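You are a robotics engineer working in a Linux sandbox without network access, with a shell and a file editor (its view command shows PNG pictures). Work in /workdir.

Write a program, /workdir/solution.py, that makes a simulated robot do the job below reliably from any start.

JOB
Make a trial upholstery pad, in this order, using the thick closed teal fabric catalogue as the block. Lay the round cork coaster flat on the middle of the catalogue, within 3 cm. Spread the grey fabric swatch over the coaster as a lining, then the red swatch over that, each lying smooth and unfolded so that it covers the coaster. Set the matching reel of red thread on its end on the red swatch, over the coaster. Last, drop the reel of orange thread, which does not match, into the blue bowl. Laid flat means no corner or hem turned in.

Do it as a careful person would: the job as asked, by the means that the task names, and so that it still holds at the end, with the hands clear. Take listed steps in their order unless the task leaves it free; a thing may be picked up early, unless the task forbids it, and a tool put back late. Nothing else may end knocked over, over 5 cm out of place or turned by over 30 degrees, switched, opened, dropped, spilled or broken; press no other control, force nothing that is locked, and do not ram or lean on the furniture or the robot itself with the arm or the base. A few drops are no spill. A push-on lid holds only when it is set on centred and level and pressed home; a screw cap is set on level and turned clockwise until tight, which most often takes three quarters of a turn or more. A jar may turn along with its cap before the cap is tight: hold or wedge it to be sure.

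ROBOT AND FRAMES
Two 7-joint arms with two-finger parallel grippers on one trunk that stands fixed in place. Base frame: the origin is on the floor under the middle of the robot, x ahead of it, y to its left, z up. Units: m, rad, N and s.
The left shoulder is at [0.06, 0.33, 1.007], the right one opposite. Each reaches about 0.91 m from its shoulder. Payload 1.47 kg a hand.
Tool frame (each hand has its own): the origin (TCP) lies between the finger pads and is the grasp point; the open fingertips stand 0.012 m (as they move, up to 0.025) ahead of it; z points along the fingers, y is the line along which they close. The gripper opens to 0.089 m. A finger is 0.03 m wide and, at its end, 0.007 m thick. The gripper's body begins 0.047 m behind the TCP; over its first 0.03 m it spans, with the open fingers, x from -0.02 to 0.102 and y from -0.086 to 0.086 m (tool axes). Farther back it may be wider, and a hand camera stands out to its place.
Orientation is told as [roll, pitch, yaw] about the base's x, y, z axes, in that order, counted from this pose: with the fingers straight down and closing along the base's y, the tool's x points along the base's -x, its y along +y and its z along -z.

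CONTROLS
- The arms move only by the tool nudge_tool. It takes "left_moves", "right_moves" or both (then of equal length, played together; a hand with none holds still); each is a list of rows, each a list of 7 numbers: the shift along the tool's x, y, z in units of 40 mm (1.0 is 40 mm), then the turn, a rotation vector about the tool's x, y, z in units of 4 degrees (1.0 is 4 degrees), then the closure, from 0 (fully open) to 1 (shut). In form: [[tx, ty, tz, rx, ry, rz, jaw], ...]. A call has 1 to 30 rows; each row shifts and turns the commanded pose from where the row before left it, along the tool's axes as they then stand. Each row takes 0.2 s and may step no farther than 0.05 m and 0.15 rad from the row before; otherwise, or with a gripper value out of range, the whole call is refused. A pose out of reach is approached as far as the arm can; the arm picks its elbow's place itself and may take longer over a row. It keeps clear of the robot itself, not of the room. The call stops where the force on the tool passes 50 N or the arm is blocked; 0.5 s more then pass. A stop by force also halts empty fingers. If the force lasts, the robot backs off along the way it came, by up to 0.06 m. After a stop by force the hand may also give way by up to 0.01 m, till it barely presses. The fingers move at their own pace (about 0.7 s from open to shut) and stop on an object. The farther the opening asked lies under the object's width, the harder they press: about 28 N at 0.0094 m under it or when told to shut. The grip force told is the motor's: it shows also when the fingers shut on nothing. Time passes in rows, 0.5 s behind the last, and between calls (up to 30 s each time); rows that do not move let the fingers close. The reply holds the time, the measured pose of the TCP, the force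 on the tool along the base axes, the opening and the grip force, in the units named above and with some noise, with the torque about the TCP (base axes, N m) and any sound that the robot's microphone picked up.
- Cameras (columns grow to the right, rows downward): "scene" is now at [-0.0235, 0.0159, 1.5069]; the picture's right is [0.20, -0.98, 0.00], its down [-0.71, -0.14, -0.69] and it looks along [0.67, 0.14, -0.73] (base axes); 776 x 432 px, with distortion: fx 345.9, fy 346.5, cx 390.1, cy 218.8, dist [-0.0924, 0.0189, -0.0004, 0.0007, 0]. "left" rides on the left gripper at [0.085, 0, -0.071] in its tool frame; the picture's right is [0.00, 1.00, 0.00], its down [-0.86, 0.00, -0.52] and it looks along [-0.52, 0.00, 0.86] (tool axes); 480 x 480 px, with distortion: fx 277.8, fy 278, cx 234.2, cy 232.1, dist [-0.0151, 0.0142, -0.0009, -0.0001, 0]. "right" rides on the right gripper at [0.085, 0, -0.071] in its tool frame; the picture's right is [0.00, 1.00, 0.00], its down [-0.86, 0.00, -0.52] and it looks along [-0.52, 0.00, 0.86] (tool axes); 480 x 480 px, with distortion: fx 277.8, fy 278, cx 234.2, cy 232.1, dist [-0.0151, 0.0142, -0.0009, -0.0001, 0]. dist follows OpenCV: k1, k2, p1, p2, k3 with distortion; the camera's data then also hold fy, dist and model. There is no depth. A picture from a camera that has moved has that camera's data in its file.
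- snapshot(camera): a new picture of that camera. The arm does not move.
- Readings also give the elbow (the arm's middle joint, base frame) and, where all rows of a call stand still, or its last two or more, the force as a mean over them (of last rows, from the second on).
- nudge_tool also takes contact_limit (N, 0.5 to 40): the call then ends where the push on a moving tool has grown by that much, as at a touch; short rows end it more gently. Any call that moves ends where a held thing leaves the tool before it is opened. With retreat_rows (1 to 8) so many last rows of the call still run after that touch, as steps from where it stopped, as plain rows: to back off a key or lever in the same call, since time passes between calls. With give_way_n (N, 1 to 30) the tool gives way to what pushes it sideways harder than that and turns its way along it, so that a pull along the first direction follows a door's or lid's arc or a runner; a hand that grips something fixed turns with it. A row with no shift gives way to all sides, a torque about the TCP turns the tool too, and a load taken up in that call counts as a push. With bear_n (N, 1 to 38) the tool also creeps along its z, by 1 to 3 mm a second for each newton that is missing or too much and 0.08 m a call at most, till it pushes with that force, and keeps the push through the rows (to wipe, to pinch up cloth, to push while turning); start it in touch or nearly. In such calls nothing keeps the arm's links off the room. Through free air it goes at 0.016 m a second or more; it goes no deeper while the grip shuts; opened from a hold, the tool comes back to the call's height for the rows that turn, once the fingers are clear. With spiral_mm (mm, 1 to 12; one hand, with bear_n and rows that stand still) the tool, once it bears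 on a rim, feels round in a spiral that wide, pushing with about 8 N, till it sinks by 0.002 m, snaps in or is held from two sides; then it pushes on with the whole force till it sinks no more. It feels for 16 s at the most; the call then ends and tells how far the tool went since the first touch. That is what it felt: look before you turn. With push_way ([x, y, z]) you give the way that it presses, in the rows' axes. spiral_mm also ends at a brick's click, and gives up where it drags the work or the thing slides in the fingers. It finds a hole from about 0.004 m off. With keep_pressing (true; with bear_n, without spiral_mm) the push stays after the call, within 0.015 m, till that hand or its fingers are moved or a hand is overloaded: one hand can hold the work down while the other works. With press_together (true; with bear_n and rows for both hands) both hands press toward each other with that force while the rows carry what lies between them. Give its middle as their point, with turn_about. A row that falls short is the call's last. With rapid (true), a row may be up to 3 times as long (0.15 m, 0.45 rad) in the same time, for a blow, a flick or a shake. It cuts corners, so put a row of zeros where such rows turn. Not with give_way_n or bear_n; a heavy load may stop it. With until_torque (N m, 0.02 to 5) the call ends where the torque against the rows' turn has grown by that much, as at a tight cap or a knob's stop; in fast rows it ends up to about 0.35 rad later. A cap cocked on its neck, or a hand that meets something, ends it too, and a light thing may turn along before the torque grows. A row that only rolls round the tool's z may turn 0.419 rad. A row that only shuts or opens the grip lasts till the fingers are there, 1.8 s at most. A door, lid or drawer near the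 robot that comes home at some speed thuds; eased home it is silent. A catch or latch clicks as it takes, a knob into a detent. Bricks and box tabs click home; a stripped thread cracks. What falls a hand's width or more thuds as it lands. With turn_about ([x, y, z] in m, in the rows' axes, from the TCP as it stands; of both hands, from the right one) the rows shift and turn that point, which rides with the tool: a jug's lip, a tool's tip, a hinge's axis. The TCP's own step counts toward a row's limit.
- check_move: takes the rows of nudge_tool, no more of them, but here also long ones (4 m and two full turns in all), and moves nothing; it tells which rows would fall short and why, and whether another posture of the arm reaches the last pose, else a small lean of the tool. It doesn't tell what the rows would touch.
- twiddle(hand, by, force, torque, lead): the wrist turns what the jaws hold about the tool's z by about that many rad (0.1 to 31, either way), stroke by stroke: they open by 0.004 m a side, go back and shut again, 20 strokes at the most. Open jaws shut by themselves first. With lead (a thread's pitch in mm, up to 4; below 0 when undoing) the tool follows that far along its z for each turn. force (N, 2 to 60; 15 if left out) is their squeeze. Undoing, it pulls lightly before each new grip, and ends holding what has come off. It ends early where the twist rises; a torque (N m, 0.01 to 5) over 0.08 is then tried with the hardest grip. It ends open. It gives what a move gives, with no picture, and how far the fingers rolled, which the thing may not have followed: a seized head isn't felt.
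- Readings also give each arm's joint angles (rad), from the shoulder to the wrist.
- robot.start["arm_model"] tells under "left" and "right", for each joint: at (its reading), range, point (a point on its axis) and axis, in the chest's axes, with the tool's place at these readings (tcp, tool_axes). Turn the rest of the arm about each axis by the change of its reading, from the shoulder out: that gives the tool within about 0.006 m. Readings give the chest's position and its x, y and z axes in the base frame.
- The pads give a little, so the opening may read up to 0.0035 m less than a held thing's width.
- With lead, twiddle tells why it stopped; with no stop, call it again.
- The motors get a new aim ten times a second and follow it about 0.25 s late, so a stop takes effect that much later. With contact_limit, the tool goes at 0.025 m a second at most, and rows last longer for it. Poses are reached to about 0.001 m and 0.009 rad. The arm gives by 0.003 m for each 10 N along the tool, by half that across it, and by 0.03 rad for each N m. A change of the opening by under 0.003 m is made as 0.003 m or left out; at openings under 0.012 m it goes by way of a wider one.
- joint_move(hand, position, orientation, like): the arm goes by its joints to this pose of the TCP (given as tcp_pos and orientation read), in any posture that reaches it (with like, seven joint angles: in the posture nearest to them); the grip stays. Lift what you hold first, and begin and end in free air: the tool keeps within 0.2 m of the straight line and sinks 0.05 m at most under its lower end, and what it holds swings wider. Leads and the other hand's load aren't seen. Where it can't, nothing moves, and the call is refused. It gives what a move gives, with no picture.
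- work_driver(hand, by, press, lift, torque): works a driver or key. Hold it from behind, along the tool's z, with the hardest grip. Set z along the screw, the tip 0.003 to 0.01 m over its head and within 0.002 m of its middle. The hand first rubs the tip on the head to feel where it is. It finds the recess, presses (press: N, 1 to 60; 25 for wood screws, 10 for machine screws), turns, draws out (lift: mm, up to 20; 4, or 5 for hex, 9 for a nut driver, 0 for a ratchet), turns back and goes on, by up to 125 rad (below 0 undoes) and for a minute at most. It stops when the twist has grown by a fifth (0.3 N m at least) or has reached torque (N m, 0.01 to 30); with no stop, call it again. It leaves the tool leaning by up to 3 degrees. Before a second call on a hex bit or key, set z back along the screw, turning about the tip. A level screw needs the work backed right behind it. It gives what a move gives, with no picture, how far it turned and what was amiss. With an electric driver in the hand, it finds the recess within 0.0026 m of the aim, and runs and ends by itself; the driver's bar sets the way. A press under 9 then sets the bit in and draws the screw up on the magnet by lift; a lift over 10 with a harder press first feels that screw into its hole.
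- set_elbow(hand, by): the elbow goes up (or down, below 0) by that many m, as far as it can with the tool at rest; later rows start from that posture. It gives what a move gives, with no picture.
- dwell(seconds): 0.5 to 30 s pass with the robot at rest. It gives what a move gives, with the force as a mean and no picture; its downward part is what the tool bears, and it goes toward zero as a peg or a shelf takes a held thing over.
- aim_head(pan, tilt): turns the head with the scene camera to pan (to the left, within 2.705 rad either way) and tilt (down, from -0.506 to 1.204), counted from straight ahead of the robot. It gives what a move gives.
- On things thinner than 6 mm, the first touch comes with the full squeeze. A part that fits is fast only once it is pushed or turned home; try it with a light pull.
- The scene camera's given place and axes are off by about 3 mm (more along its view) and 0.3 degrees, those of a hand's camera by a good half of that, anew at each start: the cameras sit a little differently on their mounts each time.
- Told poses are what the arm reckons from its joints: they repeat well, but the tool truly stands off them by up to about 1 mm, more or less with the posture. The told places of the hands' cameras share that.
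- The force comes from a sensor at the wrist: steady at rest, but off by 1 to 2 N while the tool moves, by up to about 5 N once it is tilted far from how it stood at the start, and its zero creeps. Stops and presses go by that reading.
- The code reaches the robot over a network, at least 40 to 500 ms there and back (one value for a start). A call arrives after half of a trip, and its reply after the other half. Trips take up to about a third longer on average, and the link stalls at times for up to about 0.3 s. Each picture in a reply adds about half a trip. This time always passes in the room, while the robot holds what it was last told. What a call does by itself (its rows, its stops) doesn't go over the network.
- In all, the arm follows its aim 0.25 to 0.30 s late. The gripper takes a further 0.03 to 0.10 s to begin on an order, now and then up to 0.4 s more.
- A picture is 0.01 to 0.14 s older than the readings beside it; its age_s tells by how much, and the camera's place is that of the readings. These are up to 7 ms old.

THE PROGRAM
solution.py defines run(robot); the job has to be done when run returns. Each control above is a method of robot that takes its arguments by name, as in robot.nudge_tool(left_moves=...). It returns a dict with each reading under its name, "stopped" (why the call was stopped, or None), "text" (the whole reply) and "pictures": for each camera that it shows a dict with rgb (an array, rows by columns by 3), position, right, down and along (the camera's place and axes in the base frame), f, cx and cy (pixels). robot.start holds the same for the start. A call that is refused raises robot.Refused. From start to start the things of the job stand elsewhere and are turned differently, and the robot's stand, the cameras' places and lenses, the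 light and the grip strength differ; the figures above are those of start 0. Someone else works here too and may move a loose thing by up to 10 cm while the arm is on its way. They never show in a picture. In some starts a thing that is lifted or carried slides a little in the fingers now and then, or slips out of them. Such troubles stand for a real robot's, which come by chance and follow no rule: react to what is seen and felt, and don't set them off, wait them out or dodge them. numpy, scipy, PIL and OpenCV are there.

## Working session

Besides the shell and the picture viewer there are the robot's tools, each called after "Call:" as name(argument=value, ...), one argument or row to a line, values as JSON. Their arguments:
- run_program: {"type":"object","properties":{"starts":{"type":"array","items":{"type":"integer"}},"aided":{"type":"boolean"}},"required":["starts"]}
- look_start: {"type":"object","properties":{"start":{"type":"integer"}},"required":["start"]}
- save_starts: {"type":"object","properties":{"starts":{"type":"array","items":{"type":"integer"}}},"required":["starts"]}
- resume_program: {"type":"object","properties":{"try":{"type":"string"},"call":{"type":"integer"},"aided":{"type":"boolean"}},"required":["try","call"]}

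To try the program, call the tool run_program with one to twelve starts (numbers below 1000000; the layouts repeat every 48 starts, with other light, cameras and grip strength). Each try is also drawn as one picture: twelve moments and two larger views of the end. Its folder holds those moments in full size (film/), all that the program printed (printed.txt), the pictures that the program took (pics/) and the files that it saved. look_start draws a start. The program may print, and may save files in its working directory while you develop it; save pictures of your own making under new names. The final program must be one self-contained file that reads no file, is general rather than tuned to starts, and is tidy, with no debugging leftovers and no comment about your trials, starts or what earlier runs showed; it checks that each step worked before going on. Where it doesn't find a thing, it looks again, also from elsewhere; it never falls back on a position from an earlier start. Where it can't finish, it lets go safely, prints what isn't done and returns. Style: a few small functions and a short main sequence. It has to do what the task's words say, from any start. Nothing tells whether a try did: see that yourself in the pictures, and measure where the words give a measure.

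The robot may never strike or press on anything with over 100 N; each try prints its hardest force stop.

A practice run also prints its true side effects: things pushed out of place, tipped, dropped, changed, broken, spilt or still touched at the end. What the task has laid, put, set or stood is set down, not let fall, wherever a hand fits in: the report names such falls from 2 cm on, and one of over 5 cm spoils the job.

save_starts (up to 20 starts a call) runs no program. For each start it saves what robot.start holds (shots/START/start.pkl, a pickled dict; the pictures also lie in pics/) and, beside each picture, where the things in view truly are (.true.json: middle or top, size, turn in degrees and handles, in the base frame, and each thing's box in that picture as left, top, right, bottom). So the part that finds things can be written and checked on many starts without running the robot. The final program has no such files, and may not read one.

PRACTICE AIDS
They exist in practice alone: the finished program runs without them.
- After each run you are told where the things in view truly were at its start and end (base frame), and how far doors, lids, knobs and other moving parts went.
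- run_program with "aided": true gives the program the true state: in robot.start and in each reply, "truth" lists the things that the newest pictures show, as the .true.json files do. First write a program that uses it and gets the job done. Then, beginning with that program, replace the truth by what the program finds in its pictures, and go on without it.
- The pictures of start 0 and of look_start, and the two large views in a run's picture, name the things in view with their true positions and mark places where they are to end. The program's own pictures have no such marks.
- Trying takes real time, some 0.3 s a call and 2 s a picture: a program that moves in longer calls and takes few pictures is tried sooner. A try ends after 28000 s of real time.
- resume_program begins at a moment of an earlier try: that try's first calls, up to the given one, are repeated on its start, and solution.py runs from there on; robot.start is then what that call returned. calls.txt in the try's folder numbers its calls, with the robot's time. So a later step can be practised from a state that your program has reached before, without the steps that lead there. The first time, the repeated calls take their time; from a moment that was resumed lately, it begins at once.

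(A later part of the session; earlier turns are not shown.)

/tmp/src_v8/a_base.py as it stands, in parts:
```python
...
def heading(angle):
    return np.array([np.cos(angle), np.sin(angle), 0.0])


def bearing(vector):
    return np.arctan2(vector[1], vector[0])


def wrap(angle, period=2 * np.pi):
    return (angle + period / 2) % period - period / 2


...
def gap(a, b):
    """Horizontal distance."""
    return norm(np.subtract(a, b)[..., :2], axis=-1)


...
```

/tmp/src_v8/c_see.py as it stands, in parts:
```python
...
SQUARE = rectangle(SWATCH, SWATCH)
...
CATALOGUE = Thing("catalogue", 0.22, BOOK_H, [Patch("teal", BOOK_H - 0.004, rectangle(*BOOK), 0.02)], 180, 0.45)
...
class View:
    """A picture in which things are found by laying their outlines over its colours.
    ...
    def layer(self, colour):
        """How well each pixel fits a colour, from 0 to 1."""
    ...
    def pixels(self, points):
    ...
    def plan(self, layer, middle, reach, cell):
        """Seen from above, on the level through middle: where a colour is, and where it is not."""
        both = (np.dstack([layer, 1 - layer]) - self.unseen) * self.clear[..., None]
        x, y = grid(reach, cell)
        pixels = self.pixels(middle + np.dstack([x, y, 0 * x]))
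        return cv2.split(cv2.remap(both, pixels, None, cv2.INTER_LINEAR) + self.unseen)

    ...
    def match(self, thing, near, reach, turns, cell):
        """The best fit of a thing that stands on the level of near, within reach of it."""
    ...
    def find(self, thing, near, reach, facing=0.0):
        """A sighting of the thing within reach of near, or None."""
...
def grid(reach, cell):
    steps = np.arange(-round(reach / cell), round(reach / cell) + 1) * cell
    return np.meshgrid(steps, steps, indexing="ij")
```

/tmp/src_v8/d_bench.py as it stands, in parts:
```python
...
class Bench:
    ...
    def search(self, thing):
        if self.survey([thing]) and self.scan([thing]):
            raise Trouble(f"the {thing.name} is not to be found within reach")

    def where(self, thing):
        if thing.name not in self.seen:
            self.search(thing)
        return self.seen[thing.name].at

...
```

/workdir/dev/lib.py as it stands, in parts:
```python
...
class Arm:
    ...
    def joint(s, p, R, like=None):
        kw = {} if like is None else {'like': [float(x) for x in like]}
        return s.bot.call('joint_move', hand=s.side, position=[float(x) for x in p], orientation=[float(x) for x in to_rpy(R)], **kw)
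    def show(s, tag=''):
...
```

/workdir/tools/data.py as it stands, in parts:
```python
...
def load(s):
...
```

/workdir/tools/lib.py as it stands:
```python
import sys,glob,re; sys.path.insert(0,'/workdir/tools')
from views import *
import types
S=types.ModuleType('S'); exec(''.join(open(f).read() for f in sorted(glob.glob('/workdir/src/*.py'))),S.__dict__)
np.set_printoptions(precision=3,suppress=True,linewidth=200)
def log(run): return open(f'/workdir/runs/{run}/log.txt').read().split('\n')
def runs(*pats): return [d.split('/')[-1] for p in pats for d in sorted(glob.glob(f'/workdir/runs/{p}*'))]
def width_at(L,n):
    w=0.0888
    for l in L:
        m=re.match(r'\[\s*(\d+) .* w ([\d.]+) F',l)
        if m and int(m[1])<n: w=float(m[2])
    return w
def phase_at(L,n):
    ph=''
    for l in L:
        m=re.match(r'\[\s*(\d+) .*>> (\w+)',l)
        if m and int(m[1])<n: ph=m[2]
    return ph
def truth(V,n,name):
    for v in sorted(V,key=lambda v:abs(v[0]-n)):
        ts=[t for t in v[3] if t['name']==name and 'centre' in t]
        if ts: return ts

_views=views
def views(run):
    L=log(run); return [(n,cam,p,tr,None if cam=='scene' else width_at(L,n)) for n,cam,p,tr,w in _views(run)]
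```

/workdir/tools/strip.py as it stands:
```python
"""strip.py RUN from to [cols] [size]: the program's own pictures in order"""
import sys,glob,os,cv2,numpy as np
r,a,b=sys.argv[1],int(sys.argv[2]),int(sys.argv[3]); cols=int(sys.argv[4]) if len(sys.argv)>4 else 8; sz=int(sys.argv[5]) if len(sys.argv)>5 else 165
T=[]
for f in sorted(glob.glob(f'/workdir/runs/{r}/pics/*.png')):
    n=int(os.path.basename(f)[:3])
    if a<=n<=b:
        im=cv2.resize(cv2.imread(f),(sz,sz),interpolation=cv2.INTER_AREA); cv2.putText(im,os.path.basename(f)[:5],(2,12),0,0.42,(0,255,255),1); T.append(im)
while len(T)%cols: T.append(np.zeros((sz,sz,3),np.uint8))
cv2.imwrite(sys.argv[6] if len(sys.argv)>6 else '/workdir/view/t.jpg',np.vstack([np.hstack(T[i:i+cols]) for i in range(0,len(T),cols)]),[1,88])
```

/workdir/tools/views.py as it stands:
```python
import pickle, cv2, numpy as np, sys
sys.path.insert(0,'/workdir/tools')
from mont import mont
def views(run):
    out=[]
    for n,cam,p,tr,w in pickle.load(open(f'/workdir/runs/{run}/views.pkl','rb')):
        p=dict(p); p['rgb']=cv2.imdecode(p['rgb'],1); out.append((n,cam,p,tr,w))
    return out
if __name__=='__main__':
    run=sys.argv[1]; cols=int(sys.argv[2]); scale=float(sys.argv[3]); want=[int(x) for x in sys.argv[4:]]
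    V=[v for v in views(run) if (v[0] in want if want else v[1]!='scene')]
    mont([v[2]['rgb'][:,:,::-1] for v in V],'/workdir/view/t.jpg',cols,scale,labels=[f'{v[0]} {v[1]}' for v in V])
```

View /workdir/view/t.jpg

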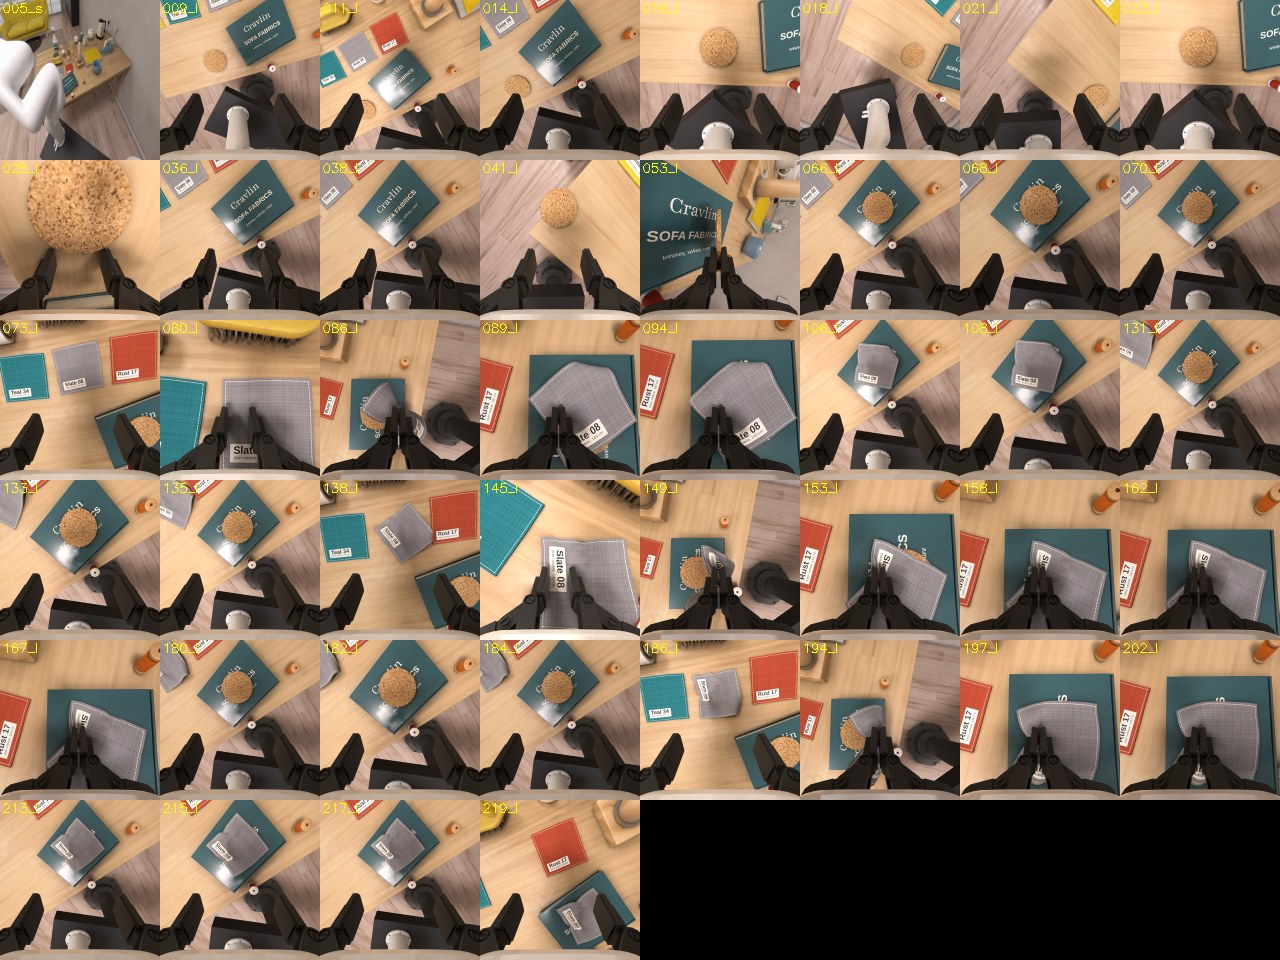

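View /workdir/view/u.jpg

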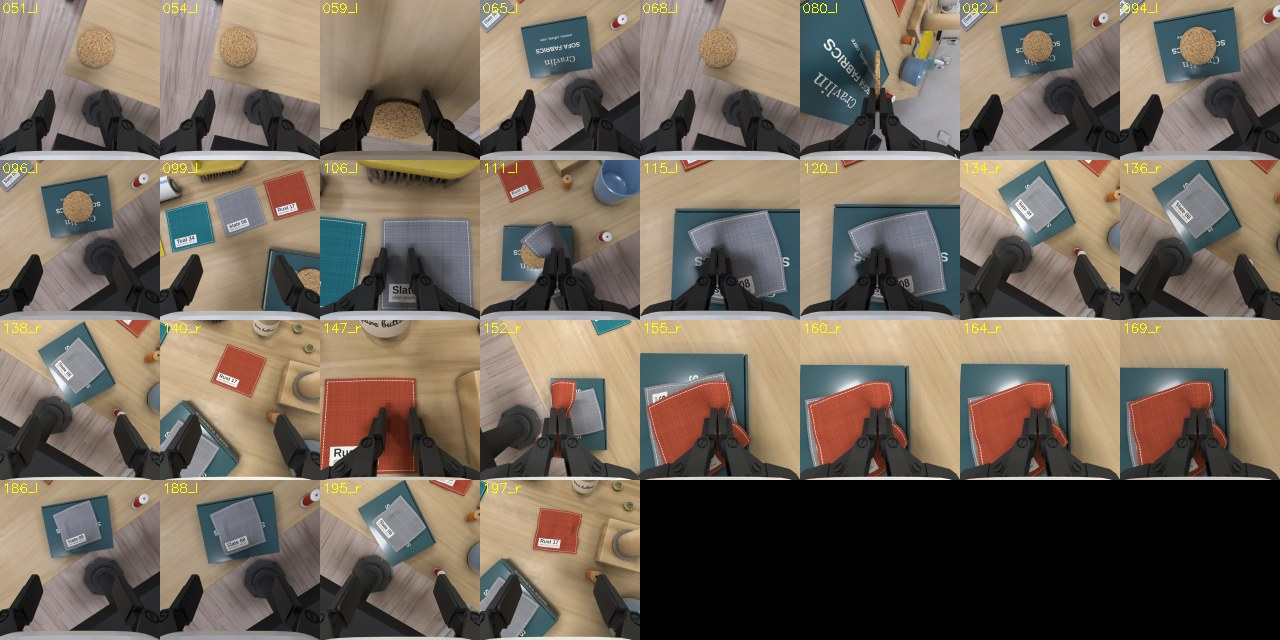

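```bash
cd /workdir && cat >> tools/lib.py <<'E'
import json,os,cv2
def pic(run,n):
    f=glob.glob(f'/workdir/runs/{run}/pics/{n:03d}_*.json')[0]
    p={k:(np.array(v) if isinstance(v,list) else v) for k,v in json.load(open(f)).items()}; p['rgb']=cv2.imread(f[:-5]+'.png')[...,::-1]
    return p
def pics(run): return sorted({int(os.path.basename(f)[:3]) for f in glob.glob(f'/workdir/runs/{run}/pics/*.png')})
E
cat > /tmp/t.py <<'E'
import sys; sys.path.insert(0,'/workdir/tools')
from lib import *
for run,at in ('054_start207',[0.48,0.43,0.75]),('054_start206',[0.505,0.055,0.75]):
    for n in pics(run)[1:16]:
        p=pic(run,n); v=S.View(p,0.06 if n==28 else 0.0888 if p['rgb'].shape[0]==480 else None,unseen=0.5)
        f=v.find(S.CATALOGUE._replace(least_score=0.28),np.array(at),0.08)
        print(run,n,p['position'],f and (f.at[:2],round(np.degrees(f.turn)),round(float(f.score),2)))
def hem(run,n,thing,goal,sign):
    p=pic(run,n); v=S.View(p,0.0025,unseen=0.5); way=S.bearing(sign*p['right'])
    out=[]
    for turns in 30,60,90:
        half=thing.patches[0]._replace(outline=lambda x,y: np.where(x>0.015,S.SQUARE(x,y),np.inf))
        f=v.find(thing._replace(patches=[half],least_score=0,turns=turns),np.array(goal),0.05,way)
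        out.append(f"{f.score:.2f} {np.degrees(S.wrap(f.turn-way)):4.0f} {((f.at-goal)[:2]*1000).round()}")
    print(run,n,' | '.join(out))
for n in 155,160,164,169: hem('054_start213',n,S.RED,[0.534,-0.018,0.778],-1)
for n in 89,94,153,158,162,167,197,202: hem('054_start207',n,S.GREY,[0.491,0.408,0.778],1)
E
python3 /tmp/t.py; sed -n 18,32p runs/054_start207/calls.txt | tr '\n' ';'
```

```text
054_start207 5 [-0.031  0.032  1.504] (array([0.469, 0.453]), -30, 0.72)
054_start207 9 [0.391 0.508 1.169] (array([0.471, 0.448]), -31, 0.86)
054_start207 11 [0.542 0.475 1.169] (array([0.47 , 0.448]), -31, 0.79)
054_start207 14 [0.47  0.452 1.097] (array([0.471, 0.448]), -31, 0.78)
054_start207 16 [0.286 0.572 1.015] (array([0.465, 0.479]), 59, 0.42)
054_start207 18 [0.144 0.646 1.17 ] (array([0.474, 0.449]), -30, 0.53)
054_start207 21 [0.087 0.753 1.049] (array([0.447, 0.509]), -83, 0.29)
054_start207 23 [0.288 0.57  1.015] (array([0.465, 0.479]), 59, 0.42)
054_start207 28 [0.26  0.585 0.844] (array([0.427, 0.44 ]), 76, 0.28)
054_start207 36 [0.472 0.449 1.098] (array([0.49 , 0.405]), -33, 0.78)
054_start207 38 [0.487 0.407 1.098] (array([0.489, 0.406]), -33, 0.79)
054_start207 41 [0.071 0.775 1.014] None
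054_start207 53 [0.414 0.507 0.903] (array([0.491, 0.404]), -33, 0.49)
054_start207 66 [0.488 0.406 1.097] (array([0.489, 0.406]), -33, 0.77)
054_start207 68 [0.484 0.409 1.042] (array([0.49 , 0.406]), -33, 0.78)
054_start206 6 [-0.025 -0.015  1.504] (array([0.496, 0.075]), -45, 0.93)
054_start206 10 [0.543 0.206 1.169] (array([0.495, 0.071]), -45, 0.79)
054_start206 12 [0.626 0.113 1.169] (array([0.495, 0.07 ]), -45, 0.61)
054_start206 20 [ 0.467 -0.106  1.169] (array([0.495, 0.07 ]), -45, 0.74)
054_start206 22 [ 0.61  -0.253  1.17 ] (array([0.496, 0.071]), -45, 0.49)
054_start206 27 [0.473 0.089 1.097] (array([0.495, 0.073]), -45, 0.83)
054_start206 30 [0.486 0.307 1.015] (array([0.461, 0.07 ]), 45, 0.45)
054_start206 32 [0.424 0.444 1.169] (array([0.494, 0.07 ]), -45, 0.48)
054_start206 34 [0.476 0.517 1.049] (array([0.532, 0.136]), -53, 0.31)
054_start206 37 [0.487 0.304 1.014] (array([0.461, 0.07 ]), 45, 0.46)
054_start206 42 [0.488 0.334 0.844] (array([0.469, 0.084]), 41, 0.29)
054_start206 50 [0.471 0.09  1.097] (array([0.515, 0.048]), -45, 0.79)
054_start206 52 [0.49  0.545 1.015] None
054_start206 64 [0.529 0.174 0.903] (array([0.512, 0.045]), -45, 0.57)
054_start206 76 [0.481 0.07  1.097] (array([0.515, 0.048]), -44, 0.86)
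054_start213 155 0.53   11 [ -1. -20.] | 0.55  -34 [ 16. -16.] | 0.65  -49 [ 13. -16.]
054_start213 160 0.55    7 [ 5. -4.] | 0.55    7 [ 5. -4.] | 0.64  -49 [20. -1.]
054_start213 164 0.55    8 [ 4. -4.] | 0.55    8 [ 4. -4.] | 0.63  -49 [18. -2.]
054_start213 169 0.55    7 [7. 1.] | 0.55    7 [7. 1.] | 0.63  -49 [23.  3.]
054_start207 89 0.68   19 [ 21. -15.] | 0.73   34 [ 19. -10.] | 0.73   34 [ 19. -10.]
054_start207 94 0.72   19 [5. 3.] | 0.76   30 [4. 3.] | 0.76   30 [4. 3.]
054_start207 153 0.53  -19 [-14.  23.] | 0.58   34 [ 5. 26.] | 0.71   49 [-3. 24.]
054_start207 158 0.54  -14 [0. 1.] | 0.54  -14 [0. 1.] | 0.69   49 [14.  5.]
054_start207 162 0.56  -12 [4. 3.] | 0.56  -12 [4. 3.] | 0.68   49 [19.  8.]
054_start207 167 0.56  -13 [4. 3.] | 0.56  -13 [4. 3.] | 0.68   49 [18.  8.]
054_start207 197 0.67   -2 [3. 9.] | 0.67   -2 [3. 9.] | 0.67   -2 [3. 9.]
054_start207 202 0.68    0 [3. 4.] | 0.68    0 [3. 4.] | 0.68    0 [3. 4.]
18 29.7 s nudge_tool;19 29.8 s snapshot;20 33.8 s nudge_tool;21 36.2 s nudge_tool;22 37.2 s nudge_tool;23 37.3 s snapshot;24 44.1 s nudge_tool;25 46.3 s nudge_tool;26 47.1 s nudge_tool;27 48.3 s nudge_tool;28 52.1 s nudge_tool;29 52.2 s snapshot;30 53.7 s nudge_tool;31 53.8 s snapshot;32 57.6 s nudge_tool;
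```

```bash
cd /workdir && cat > /tmp/t.py <<'E'
import sys; sys.path.insert(0,'/workdir/tools')
from lib import *
T=[]
for run,ns,poses in ('054_start206',(37,42),[(0.497,0.068,135),(0.516,0.044,136)]),('054_start207',(23,28),[(0.471,0.449,-31),(0.489,0.407,-33)]):
    print(run,[n for n in pics(run) if n<60])
    for n in ns:
        p=pic(run,n); v=S.View(p); im=np.ascontiguousarray(p['rgb'][...,::-1])
        for (x,y,t),col in zip(poses,[(0,255,255),(255,0,255)]):
            t=np.radians(t); c=[np.array([x,y,0.778])+a*0.11*S.heading(t)+b*0.0865*S.heading(t+np.pi/2) for a,b in((1,1),(1,-1),(-1,-1),(-1,1),(1,1))]
            pts=np.vstack([np.linspace(c[i],c[i+1],60) for i in range(4)])
            for u in v.pixels(pts[None])[0]: cv2.circle(im,tuple(int(k) for k in u),1,col,-1)
        T.append(cv2.resize(im,(330,330)))
cv2.imwrite('/workdir/view/t.jpg',np.hstack(T))
for r in runs('03','04','05'):
    n=int(r.split('start')[1])
    if n%48 in (14,15) and os.path.exists(f'/workdir/runs/{r}/log.txt'):
        c=re.findall(r'SEE catalogue.*centre=(\[[^\]]*\])','\n'.join(log(r)))
        print(r,list(dict.fromkeys(c)))
E
python3 /tmp/t.py
```

```text
054_start206 [0, 6, 10, 12, 20, 22, 27, 30, 32, 34, 37, 42, 50, 52]
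054_start207 [0, 5, 9, 11, 14, 16, 18, 21, 23, 28, 36, 38, 41, 53]
041_start110 ['[0.497, 0.068, 0.764]']
041_start111 ['[0.471, 0.449, 0.764]']
043_start111 ['[0.471, 0.449, 0.764]']
```

View /workdir/view/t.jpg

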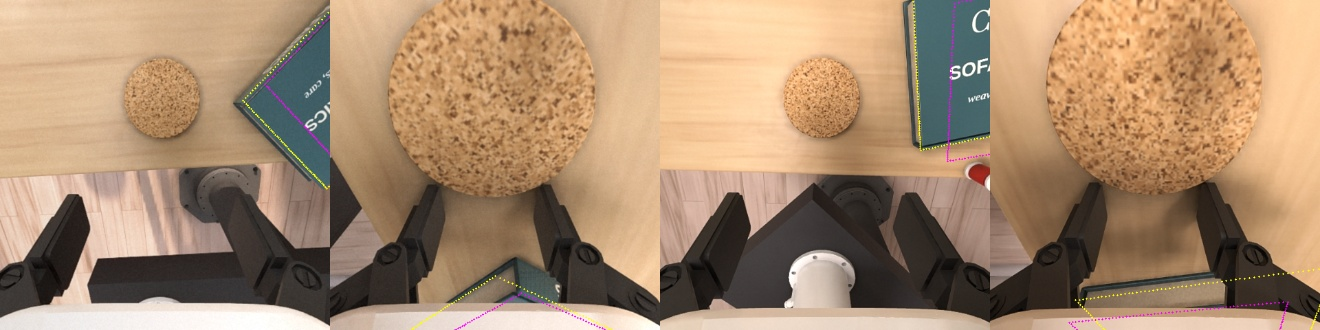

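```bash
cd /workdir && cat > tools/drapeset.py <<'E'
import sys,pickle; sys.path.insert(0,'/workdir/tools')
from lib import *
from multiprocessing import Pool
def one(r):
    out=[]
    if not os.path.exists(f'/workdir/runs/{r}/views.pkl'): return out
    L=log(r); V={v[0]:v for v in views(r)}
    for i,l in enumerate(L):
        m=re.match(r'\[\s*(\d+) .*SEE (grey|red) swatch ([\d.]+) \w+ \[([^\]]*)\] (-?\d+)',l)
        if not m or not any('>> drape ' in x for x in L[i-4:i]): continue
        n=int(m[1]); 
        if n not in V: continue
        _,cam,p,tr,w=V[n]
        sw=[t for t in tr if t['name']=='fabric swatch' and 'centre' in t and t['centre'][2]>0.775]
        if not sw: continue
        t=max(sw,key=lambda t:t['top_z'])
        out.append(dict(run=r,n=n,col=m[2],score=float(m[3]),at=np.array(m[4].split(),float),turn=np.radians(int(m[5])),t=t,p=p,w=w))
    return out
if __name__=='__main__':
    D=sum(Pool(4).map(one,runs('036','04','05')),[]); print(len(D)); pickle.dump(D,open('/tmp/drapes.pkl','wb'))
E
python3 tools/drapeset.py; cat > /tmp/t.py <<'E'
import sys,pickle; sys.path.insert(0,'/workdir/tools')
from lib import *
D=pickle.load(open('/tmp/drapes.pkl','rb'))
R=[]
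for d in D:
    thing=S.GREY if d['col']=='grey' else S.RED
    half=thing.patches[0]._replace(outline=lambda x,y: np.where(x>0.015,S.SQUARE(x,y),np.inf))
    th=thing._replace(patches=[half])
    v=S.View(d['p'],d['w'],1.0)
    s1=v.match(th,d['at'],0.001,[d['turn']],0.00125).score
    x,y=S.grid(0.1,0.002); u=x*np.cos(d['turn'])+y*np.sin(d['turn']); w=y*np.cos(d['turn'])-x*np.sin(d['turn'])
    v0=S.View(d['p'],d['w'],0.0); lay=v0.layer(thing.patches[0].colour); a,b=v0.plan(lay,d['at']+0.002*S.UP,0.1,0.002)
    inside=(S.SQUARE(u,w)<-0.003)&(u>0); cov=a[inside].sum()/(a+b)[inside].sum()
    R.append((d['run'],d['n'],d['col'],d['t']['lies_open'],d['t']['top_z'],d['score'],round(float(s1),2),round(float(cov),2),round(1000*S.gap(d['at'],d['t']['centre']))))
pickle.dump(R,open('/tmp/R.pkl','wb'))
for col in 'grey','red':
    for lo,hi in (0,0.7),(0.7,0.8),(0.8,0.85),(0.85,0.9),(0.9,1.1):
        X=np.array([r[5:] for r in R if r[2]==col and lo<=r[3]<hi])
        if len(X): print(col,lo,hi,len(X),*[np.percentile(X[:,k],[0,10,50,90,100]).round(2) for k in range(4)])
E
python3 /tmp/t.py
```

```text
330
grey 0 0.7 11 [0.52 0.54 0.6  0.62 0.63] [0.73 0.79 0.86 0.88 0.88] [0.66 0.79 0.9  0.92 0.93] [11. 17. 21. 23. 26.]
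grey 0.7 0.8 8 [0.46 0.5  0.62 0.71 0.73] [0.77 0.8  0.89 0.95 0.96] [0.83 0.87 0.92 0.95 0.95] [ 4.   4.  10.5 14.3 15. ]
grey 0.8 0.85 7 [0.58 0.58 0.62 0.66 0.67] [0.61 0.74 0.92 0.94 0.95] [0.74 0.86 0.96 1.   1.  ] [ 5.  5.  5. 11. 17.]
grey 0.85 0.9 25 [0.57 0.59 0.68 0.81 0.83] [0.63 0.8  0.93 0.97 0.97] [0.82 0.9  0.95 1.   1.  ] [ 1.  1.  3.  4. 11.]
grey 0.9 1.1 105 [0.57 0.62 0.69 0.79 0.85] [0.68 0.87 0.94 0.96 0.97] [0.78 0.86 0.97 1.   1.  ] [ 0.  1.  3.  5. 10.]
red 0 0.7 19 [0.44 0.45 0.51 0.63 0.64] [0.55 0.66 0.81 0.89 0.91] [0.52 0.79 0.9  0.93 0.95] [ 4.  10.6 24.  36.2 47. ]
red 0.7 0.8 13 [0.48 0.49 0.51 0.53 0.54] [0.69 0.73 0.79 0.84 0.85] [0.87 0.88 0.93 0.96 0.96] [12.  18.8 32.  38.  39. ]
red 0.8 0.85 6 [0.52 0.52 0.54 0.58 0.62] [0.72 0.74 0.81 0.91 0.91] [0.81 0.86 0.94 0.99 0.99] [ 7.   7.   9.  11.5 12. ]
red 0.85 0.9 42 [0.55 0.58 0.64 0.73 0.82] [0.79 0.86 0.9  0.92 0.93] [0.84 0.94 0.98 0.99 0.99] [ 1.   1.1  4.   8.8 10. ]
red 0.9 1.1 94 [0.55 0.58 0.63 0.7  0.77] [0.85 0.87 0.9  0.92 0.93] [0.93 0.95 0.98 0.99 0.99] [0.  1.  3.5 7.  9. ]
```

```bash
cd /workdir && cat > /tmp/t.py <<'E'
import sys,pickle; sys.path.insert(0,'/workdir/tools')
from lib import *
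R=[]
for r in runs('036','04','050'):
    if not os.path.exists(f'/workdir/runs/{r}/log.txt'): continue
    L=log(r); cur=None; seen=set()
    for i,l in enumerate(L):
        m=re.search(r'>> persist (\w+) swatch',l)
        if m: cur=m[1]
        if '>> pinch_up' in l and cur not in seen:
            seen.add(cur)
            seg=L[i:i+70]
            j=[k for k,s in enumerate(seg) if '>> release_and_pat' in s]
            if not j or not any('drape_over_coaster True' in s for s in seg[:j[0]]) or any('>> pinch_up' in s for s in seg[1:j[0]]): continue
            j=j[0]
            ws=[float(x) for x in re.findall(r' w ([\d.]+) F','\n'.join(seg[:j]))]
            nd=sum('>> drape ' in s for s in seg[:j])
            held=[re.search(r'lies_open=([\d.]+) top_z=([\d.]+)',s) for s in seg[:j] if 'SEE '+cur in s]
            pat=[s for s in seg[j:j+8] if 'contact_limit' in s]
            aft=[re.search(r'lies_open=([\d.]+) top_z=([\d.]+)',s) for s in seg[j:] if 'SEE '+cur in s]
            if not aft or not aft[0] or not pat: continue
            z=float(re.search(r'\[([^\]]*)\] w',pat[0][12:])[1].split()[2])
            R.append((r,cur,float(aft[0][1]),float(aft[0][2]),ws[0],ws[1],nd,float(held[0][1]),z))
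for col in 'grey','red':
    X=[x for x in R if x[1]==col]; print(col,len(X))
    import collections
    print(' open',sorted(collections.Counter(x[2] for x in X).items())); print(' top',sorted(collections.Counter(x[3] for x in X).items()))
    for w in sorted({x[5] for x in X}): print('   w',w,len([x for x in X if x[5]==w]),np.mean([x[3] for x in X if x[5]==w]).round(4))
    for x in X:
        if x[2]<1 or x[3]>(0.790 if col=='grey' else 0.793): print('   ',x)
E
python3 /tmp/t.py; python3 tools/strip.py 054_start215 60 105 6 215
```

```text
grey 63
 open [(0.92, 1), (0.99, 4), (1.0, 58)]
 top [(0.787, 1), (0.788, 11), (0.789, 12), (0.79, 19), (0.791, 13), (0.792, 2), (0.793, 2), (0.794, 2), (0.805, 1)]
   w 0.0012 1 0.788
   w 0.0015 2 0.7965
   w 0.0016 5 0.7886
   w 0.0017 5 0.7904
   w 0.0018 1 0.788
   w 0.0019 14 0.79
   w 0.002 13 0.7896
   w 0.0021 6 0.7902
   w 0.0022 1 0.791
   w 0.0023 4 0.792
   w 0.0024 3 0.79
   w 0.0025 4 0.79
   w 0.0026 1 0.79
   w 0.0029 1 0.79
   w 0.0049 1 0.791
   w 0.008 1 0.789
    ('036_start25', 'grey', 1.0, 0.791, 0.002, 0.0016, 2, 0.95, 0.813)
    ('036_start34', 'grey', 1.0, 0.791, 0.0053, 0.0021, 2, 0.9, 0.814)
    ('036_start8', 'grey', 0.99, 0.791, 0.0023, 0.0019, 2, 0.91, 0.814)
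    ('041_start101', 'grey', 1.0, 0.793, 0.0019, 0.0019, 2, 0.86, 0.815)
    ('041_start103', 'grey', 1.0, 0.791, 0.0022, 0.0022, 2, 0.9, 0.813)
    ('041_start105', 'grey', 1.0, 0.791, 0.002, 0.0017, 1, 0.91, 0.814)
    ('043_start112', 'grey', 0.99, 0.792, 0.0019, 0.0019, 2, 0.79, 0.813)
    ('043_start117', 'grey', 0.99, 0.794, 0.0023, 0.0023, 2, 0.92, 0.814)
    ('048_start122', 'grey', 1.0, 0.791, 0.002, 0.002, 1, 0.9, 0.814)
    ('048_start125', 'grey', 1.0, 0.791, 0.0019, 0.0019, 2, 0.93, 0.813)
    ('048_start127', 'grey', 1.0, 0.794, 0.0051, 0.0017, 2, 0.99, 0.814)
    ('048_start128', 'grey', 1.0, 0.792, 0.0029, 0.0024, 1, 0.62, 0.814)
    ('049_start126', 'grey', 0.99, 0.79, 0.0023, 0.002, 2, 0.89, 0.814)
    ('049_start128', 'grey', 0.92, 0.805, 0.0024, 0.0015, 2, 0.89, 0.808)
    ('049_start135', 'grey', 1.0, 0.791, 0.0034, 0.0023, 2, 0.9, 0.813)
    ('049_start139', 'grey', 1.0, 0.791, 0.0031, 0.0021, 2, 0.92, 0.814)
    ('049_start141', 'grey', 1.0, 0.791, 0.0019, 0.0019, 2, 0.91, 0.814)
    ('050_start145', 'grey', 1.0, 0.791, 0.0024, 0.002, 2, 0.89, 0.814)
    ('050_start147', 'grey', 1.0, 0.791, 0.0051, 0.0049, 1, 0.92, 0.814)
    ('050_start149', 'grey', 1.0, 0.793, 0.0031, 0.0023, 2, 0.87, 0.814)
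    ('050_start152', 'grey', 1.0, 0.791, 0.0025, 0.0019, 2, 0.9, 0.814)
red 60
 open [(0.98, 1), (0.99, 2), (1.0, 57)]
 top [(0.786, 1), (0.788, 3), (0.789, 5), (0.79, 9), (0.791, 17), (0.792, 16), (0.793, 5), (0.794, 2), (0.796, 1), (0.797, 1)]
   w 0.0015 2 0.7915
   w 0.0019 10 0.7917
   w 0.002 13 0.7906
   w 0.0021 6 0.7923
   w 0.0022 3 0.7913
   w 0.0023 7 0.7913
   w 0.0024 12 0.7912
   w 0.0025 4 0.7905
   w 0.0026 1 0.788
   w 0.0068 1 0.79
   w 0.0071 1 0.791
    ('036_start25', 'red', 1.0, 0.794, 0.0028, 0.002, 2, 0.92, 0.814)
    ('036_start40', 'red', 0.99, 0.793, 0.0024, 0.0019, 3, 0.83, 0.815)
    ('043_start117', 'red', 0.99, 0.792, 0.0026, 0.0023, 3, 0.82, 0.814)
    ('043_start118', 'red', 1.0, 0.794, 0.0024, 0.0024, 4, 0.84, 0.814)
    ('048_start124', 'red', 0.98, 0.797, 0.0021, 0.0021, 3, 0.89, 0.815)
    ('050_start147', 'red', 1.0, 0.796, 0.0019, 0.0019, 2, 0.92, 0.813)
```

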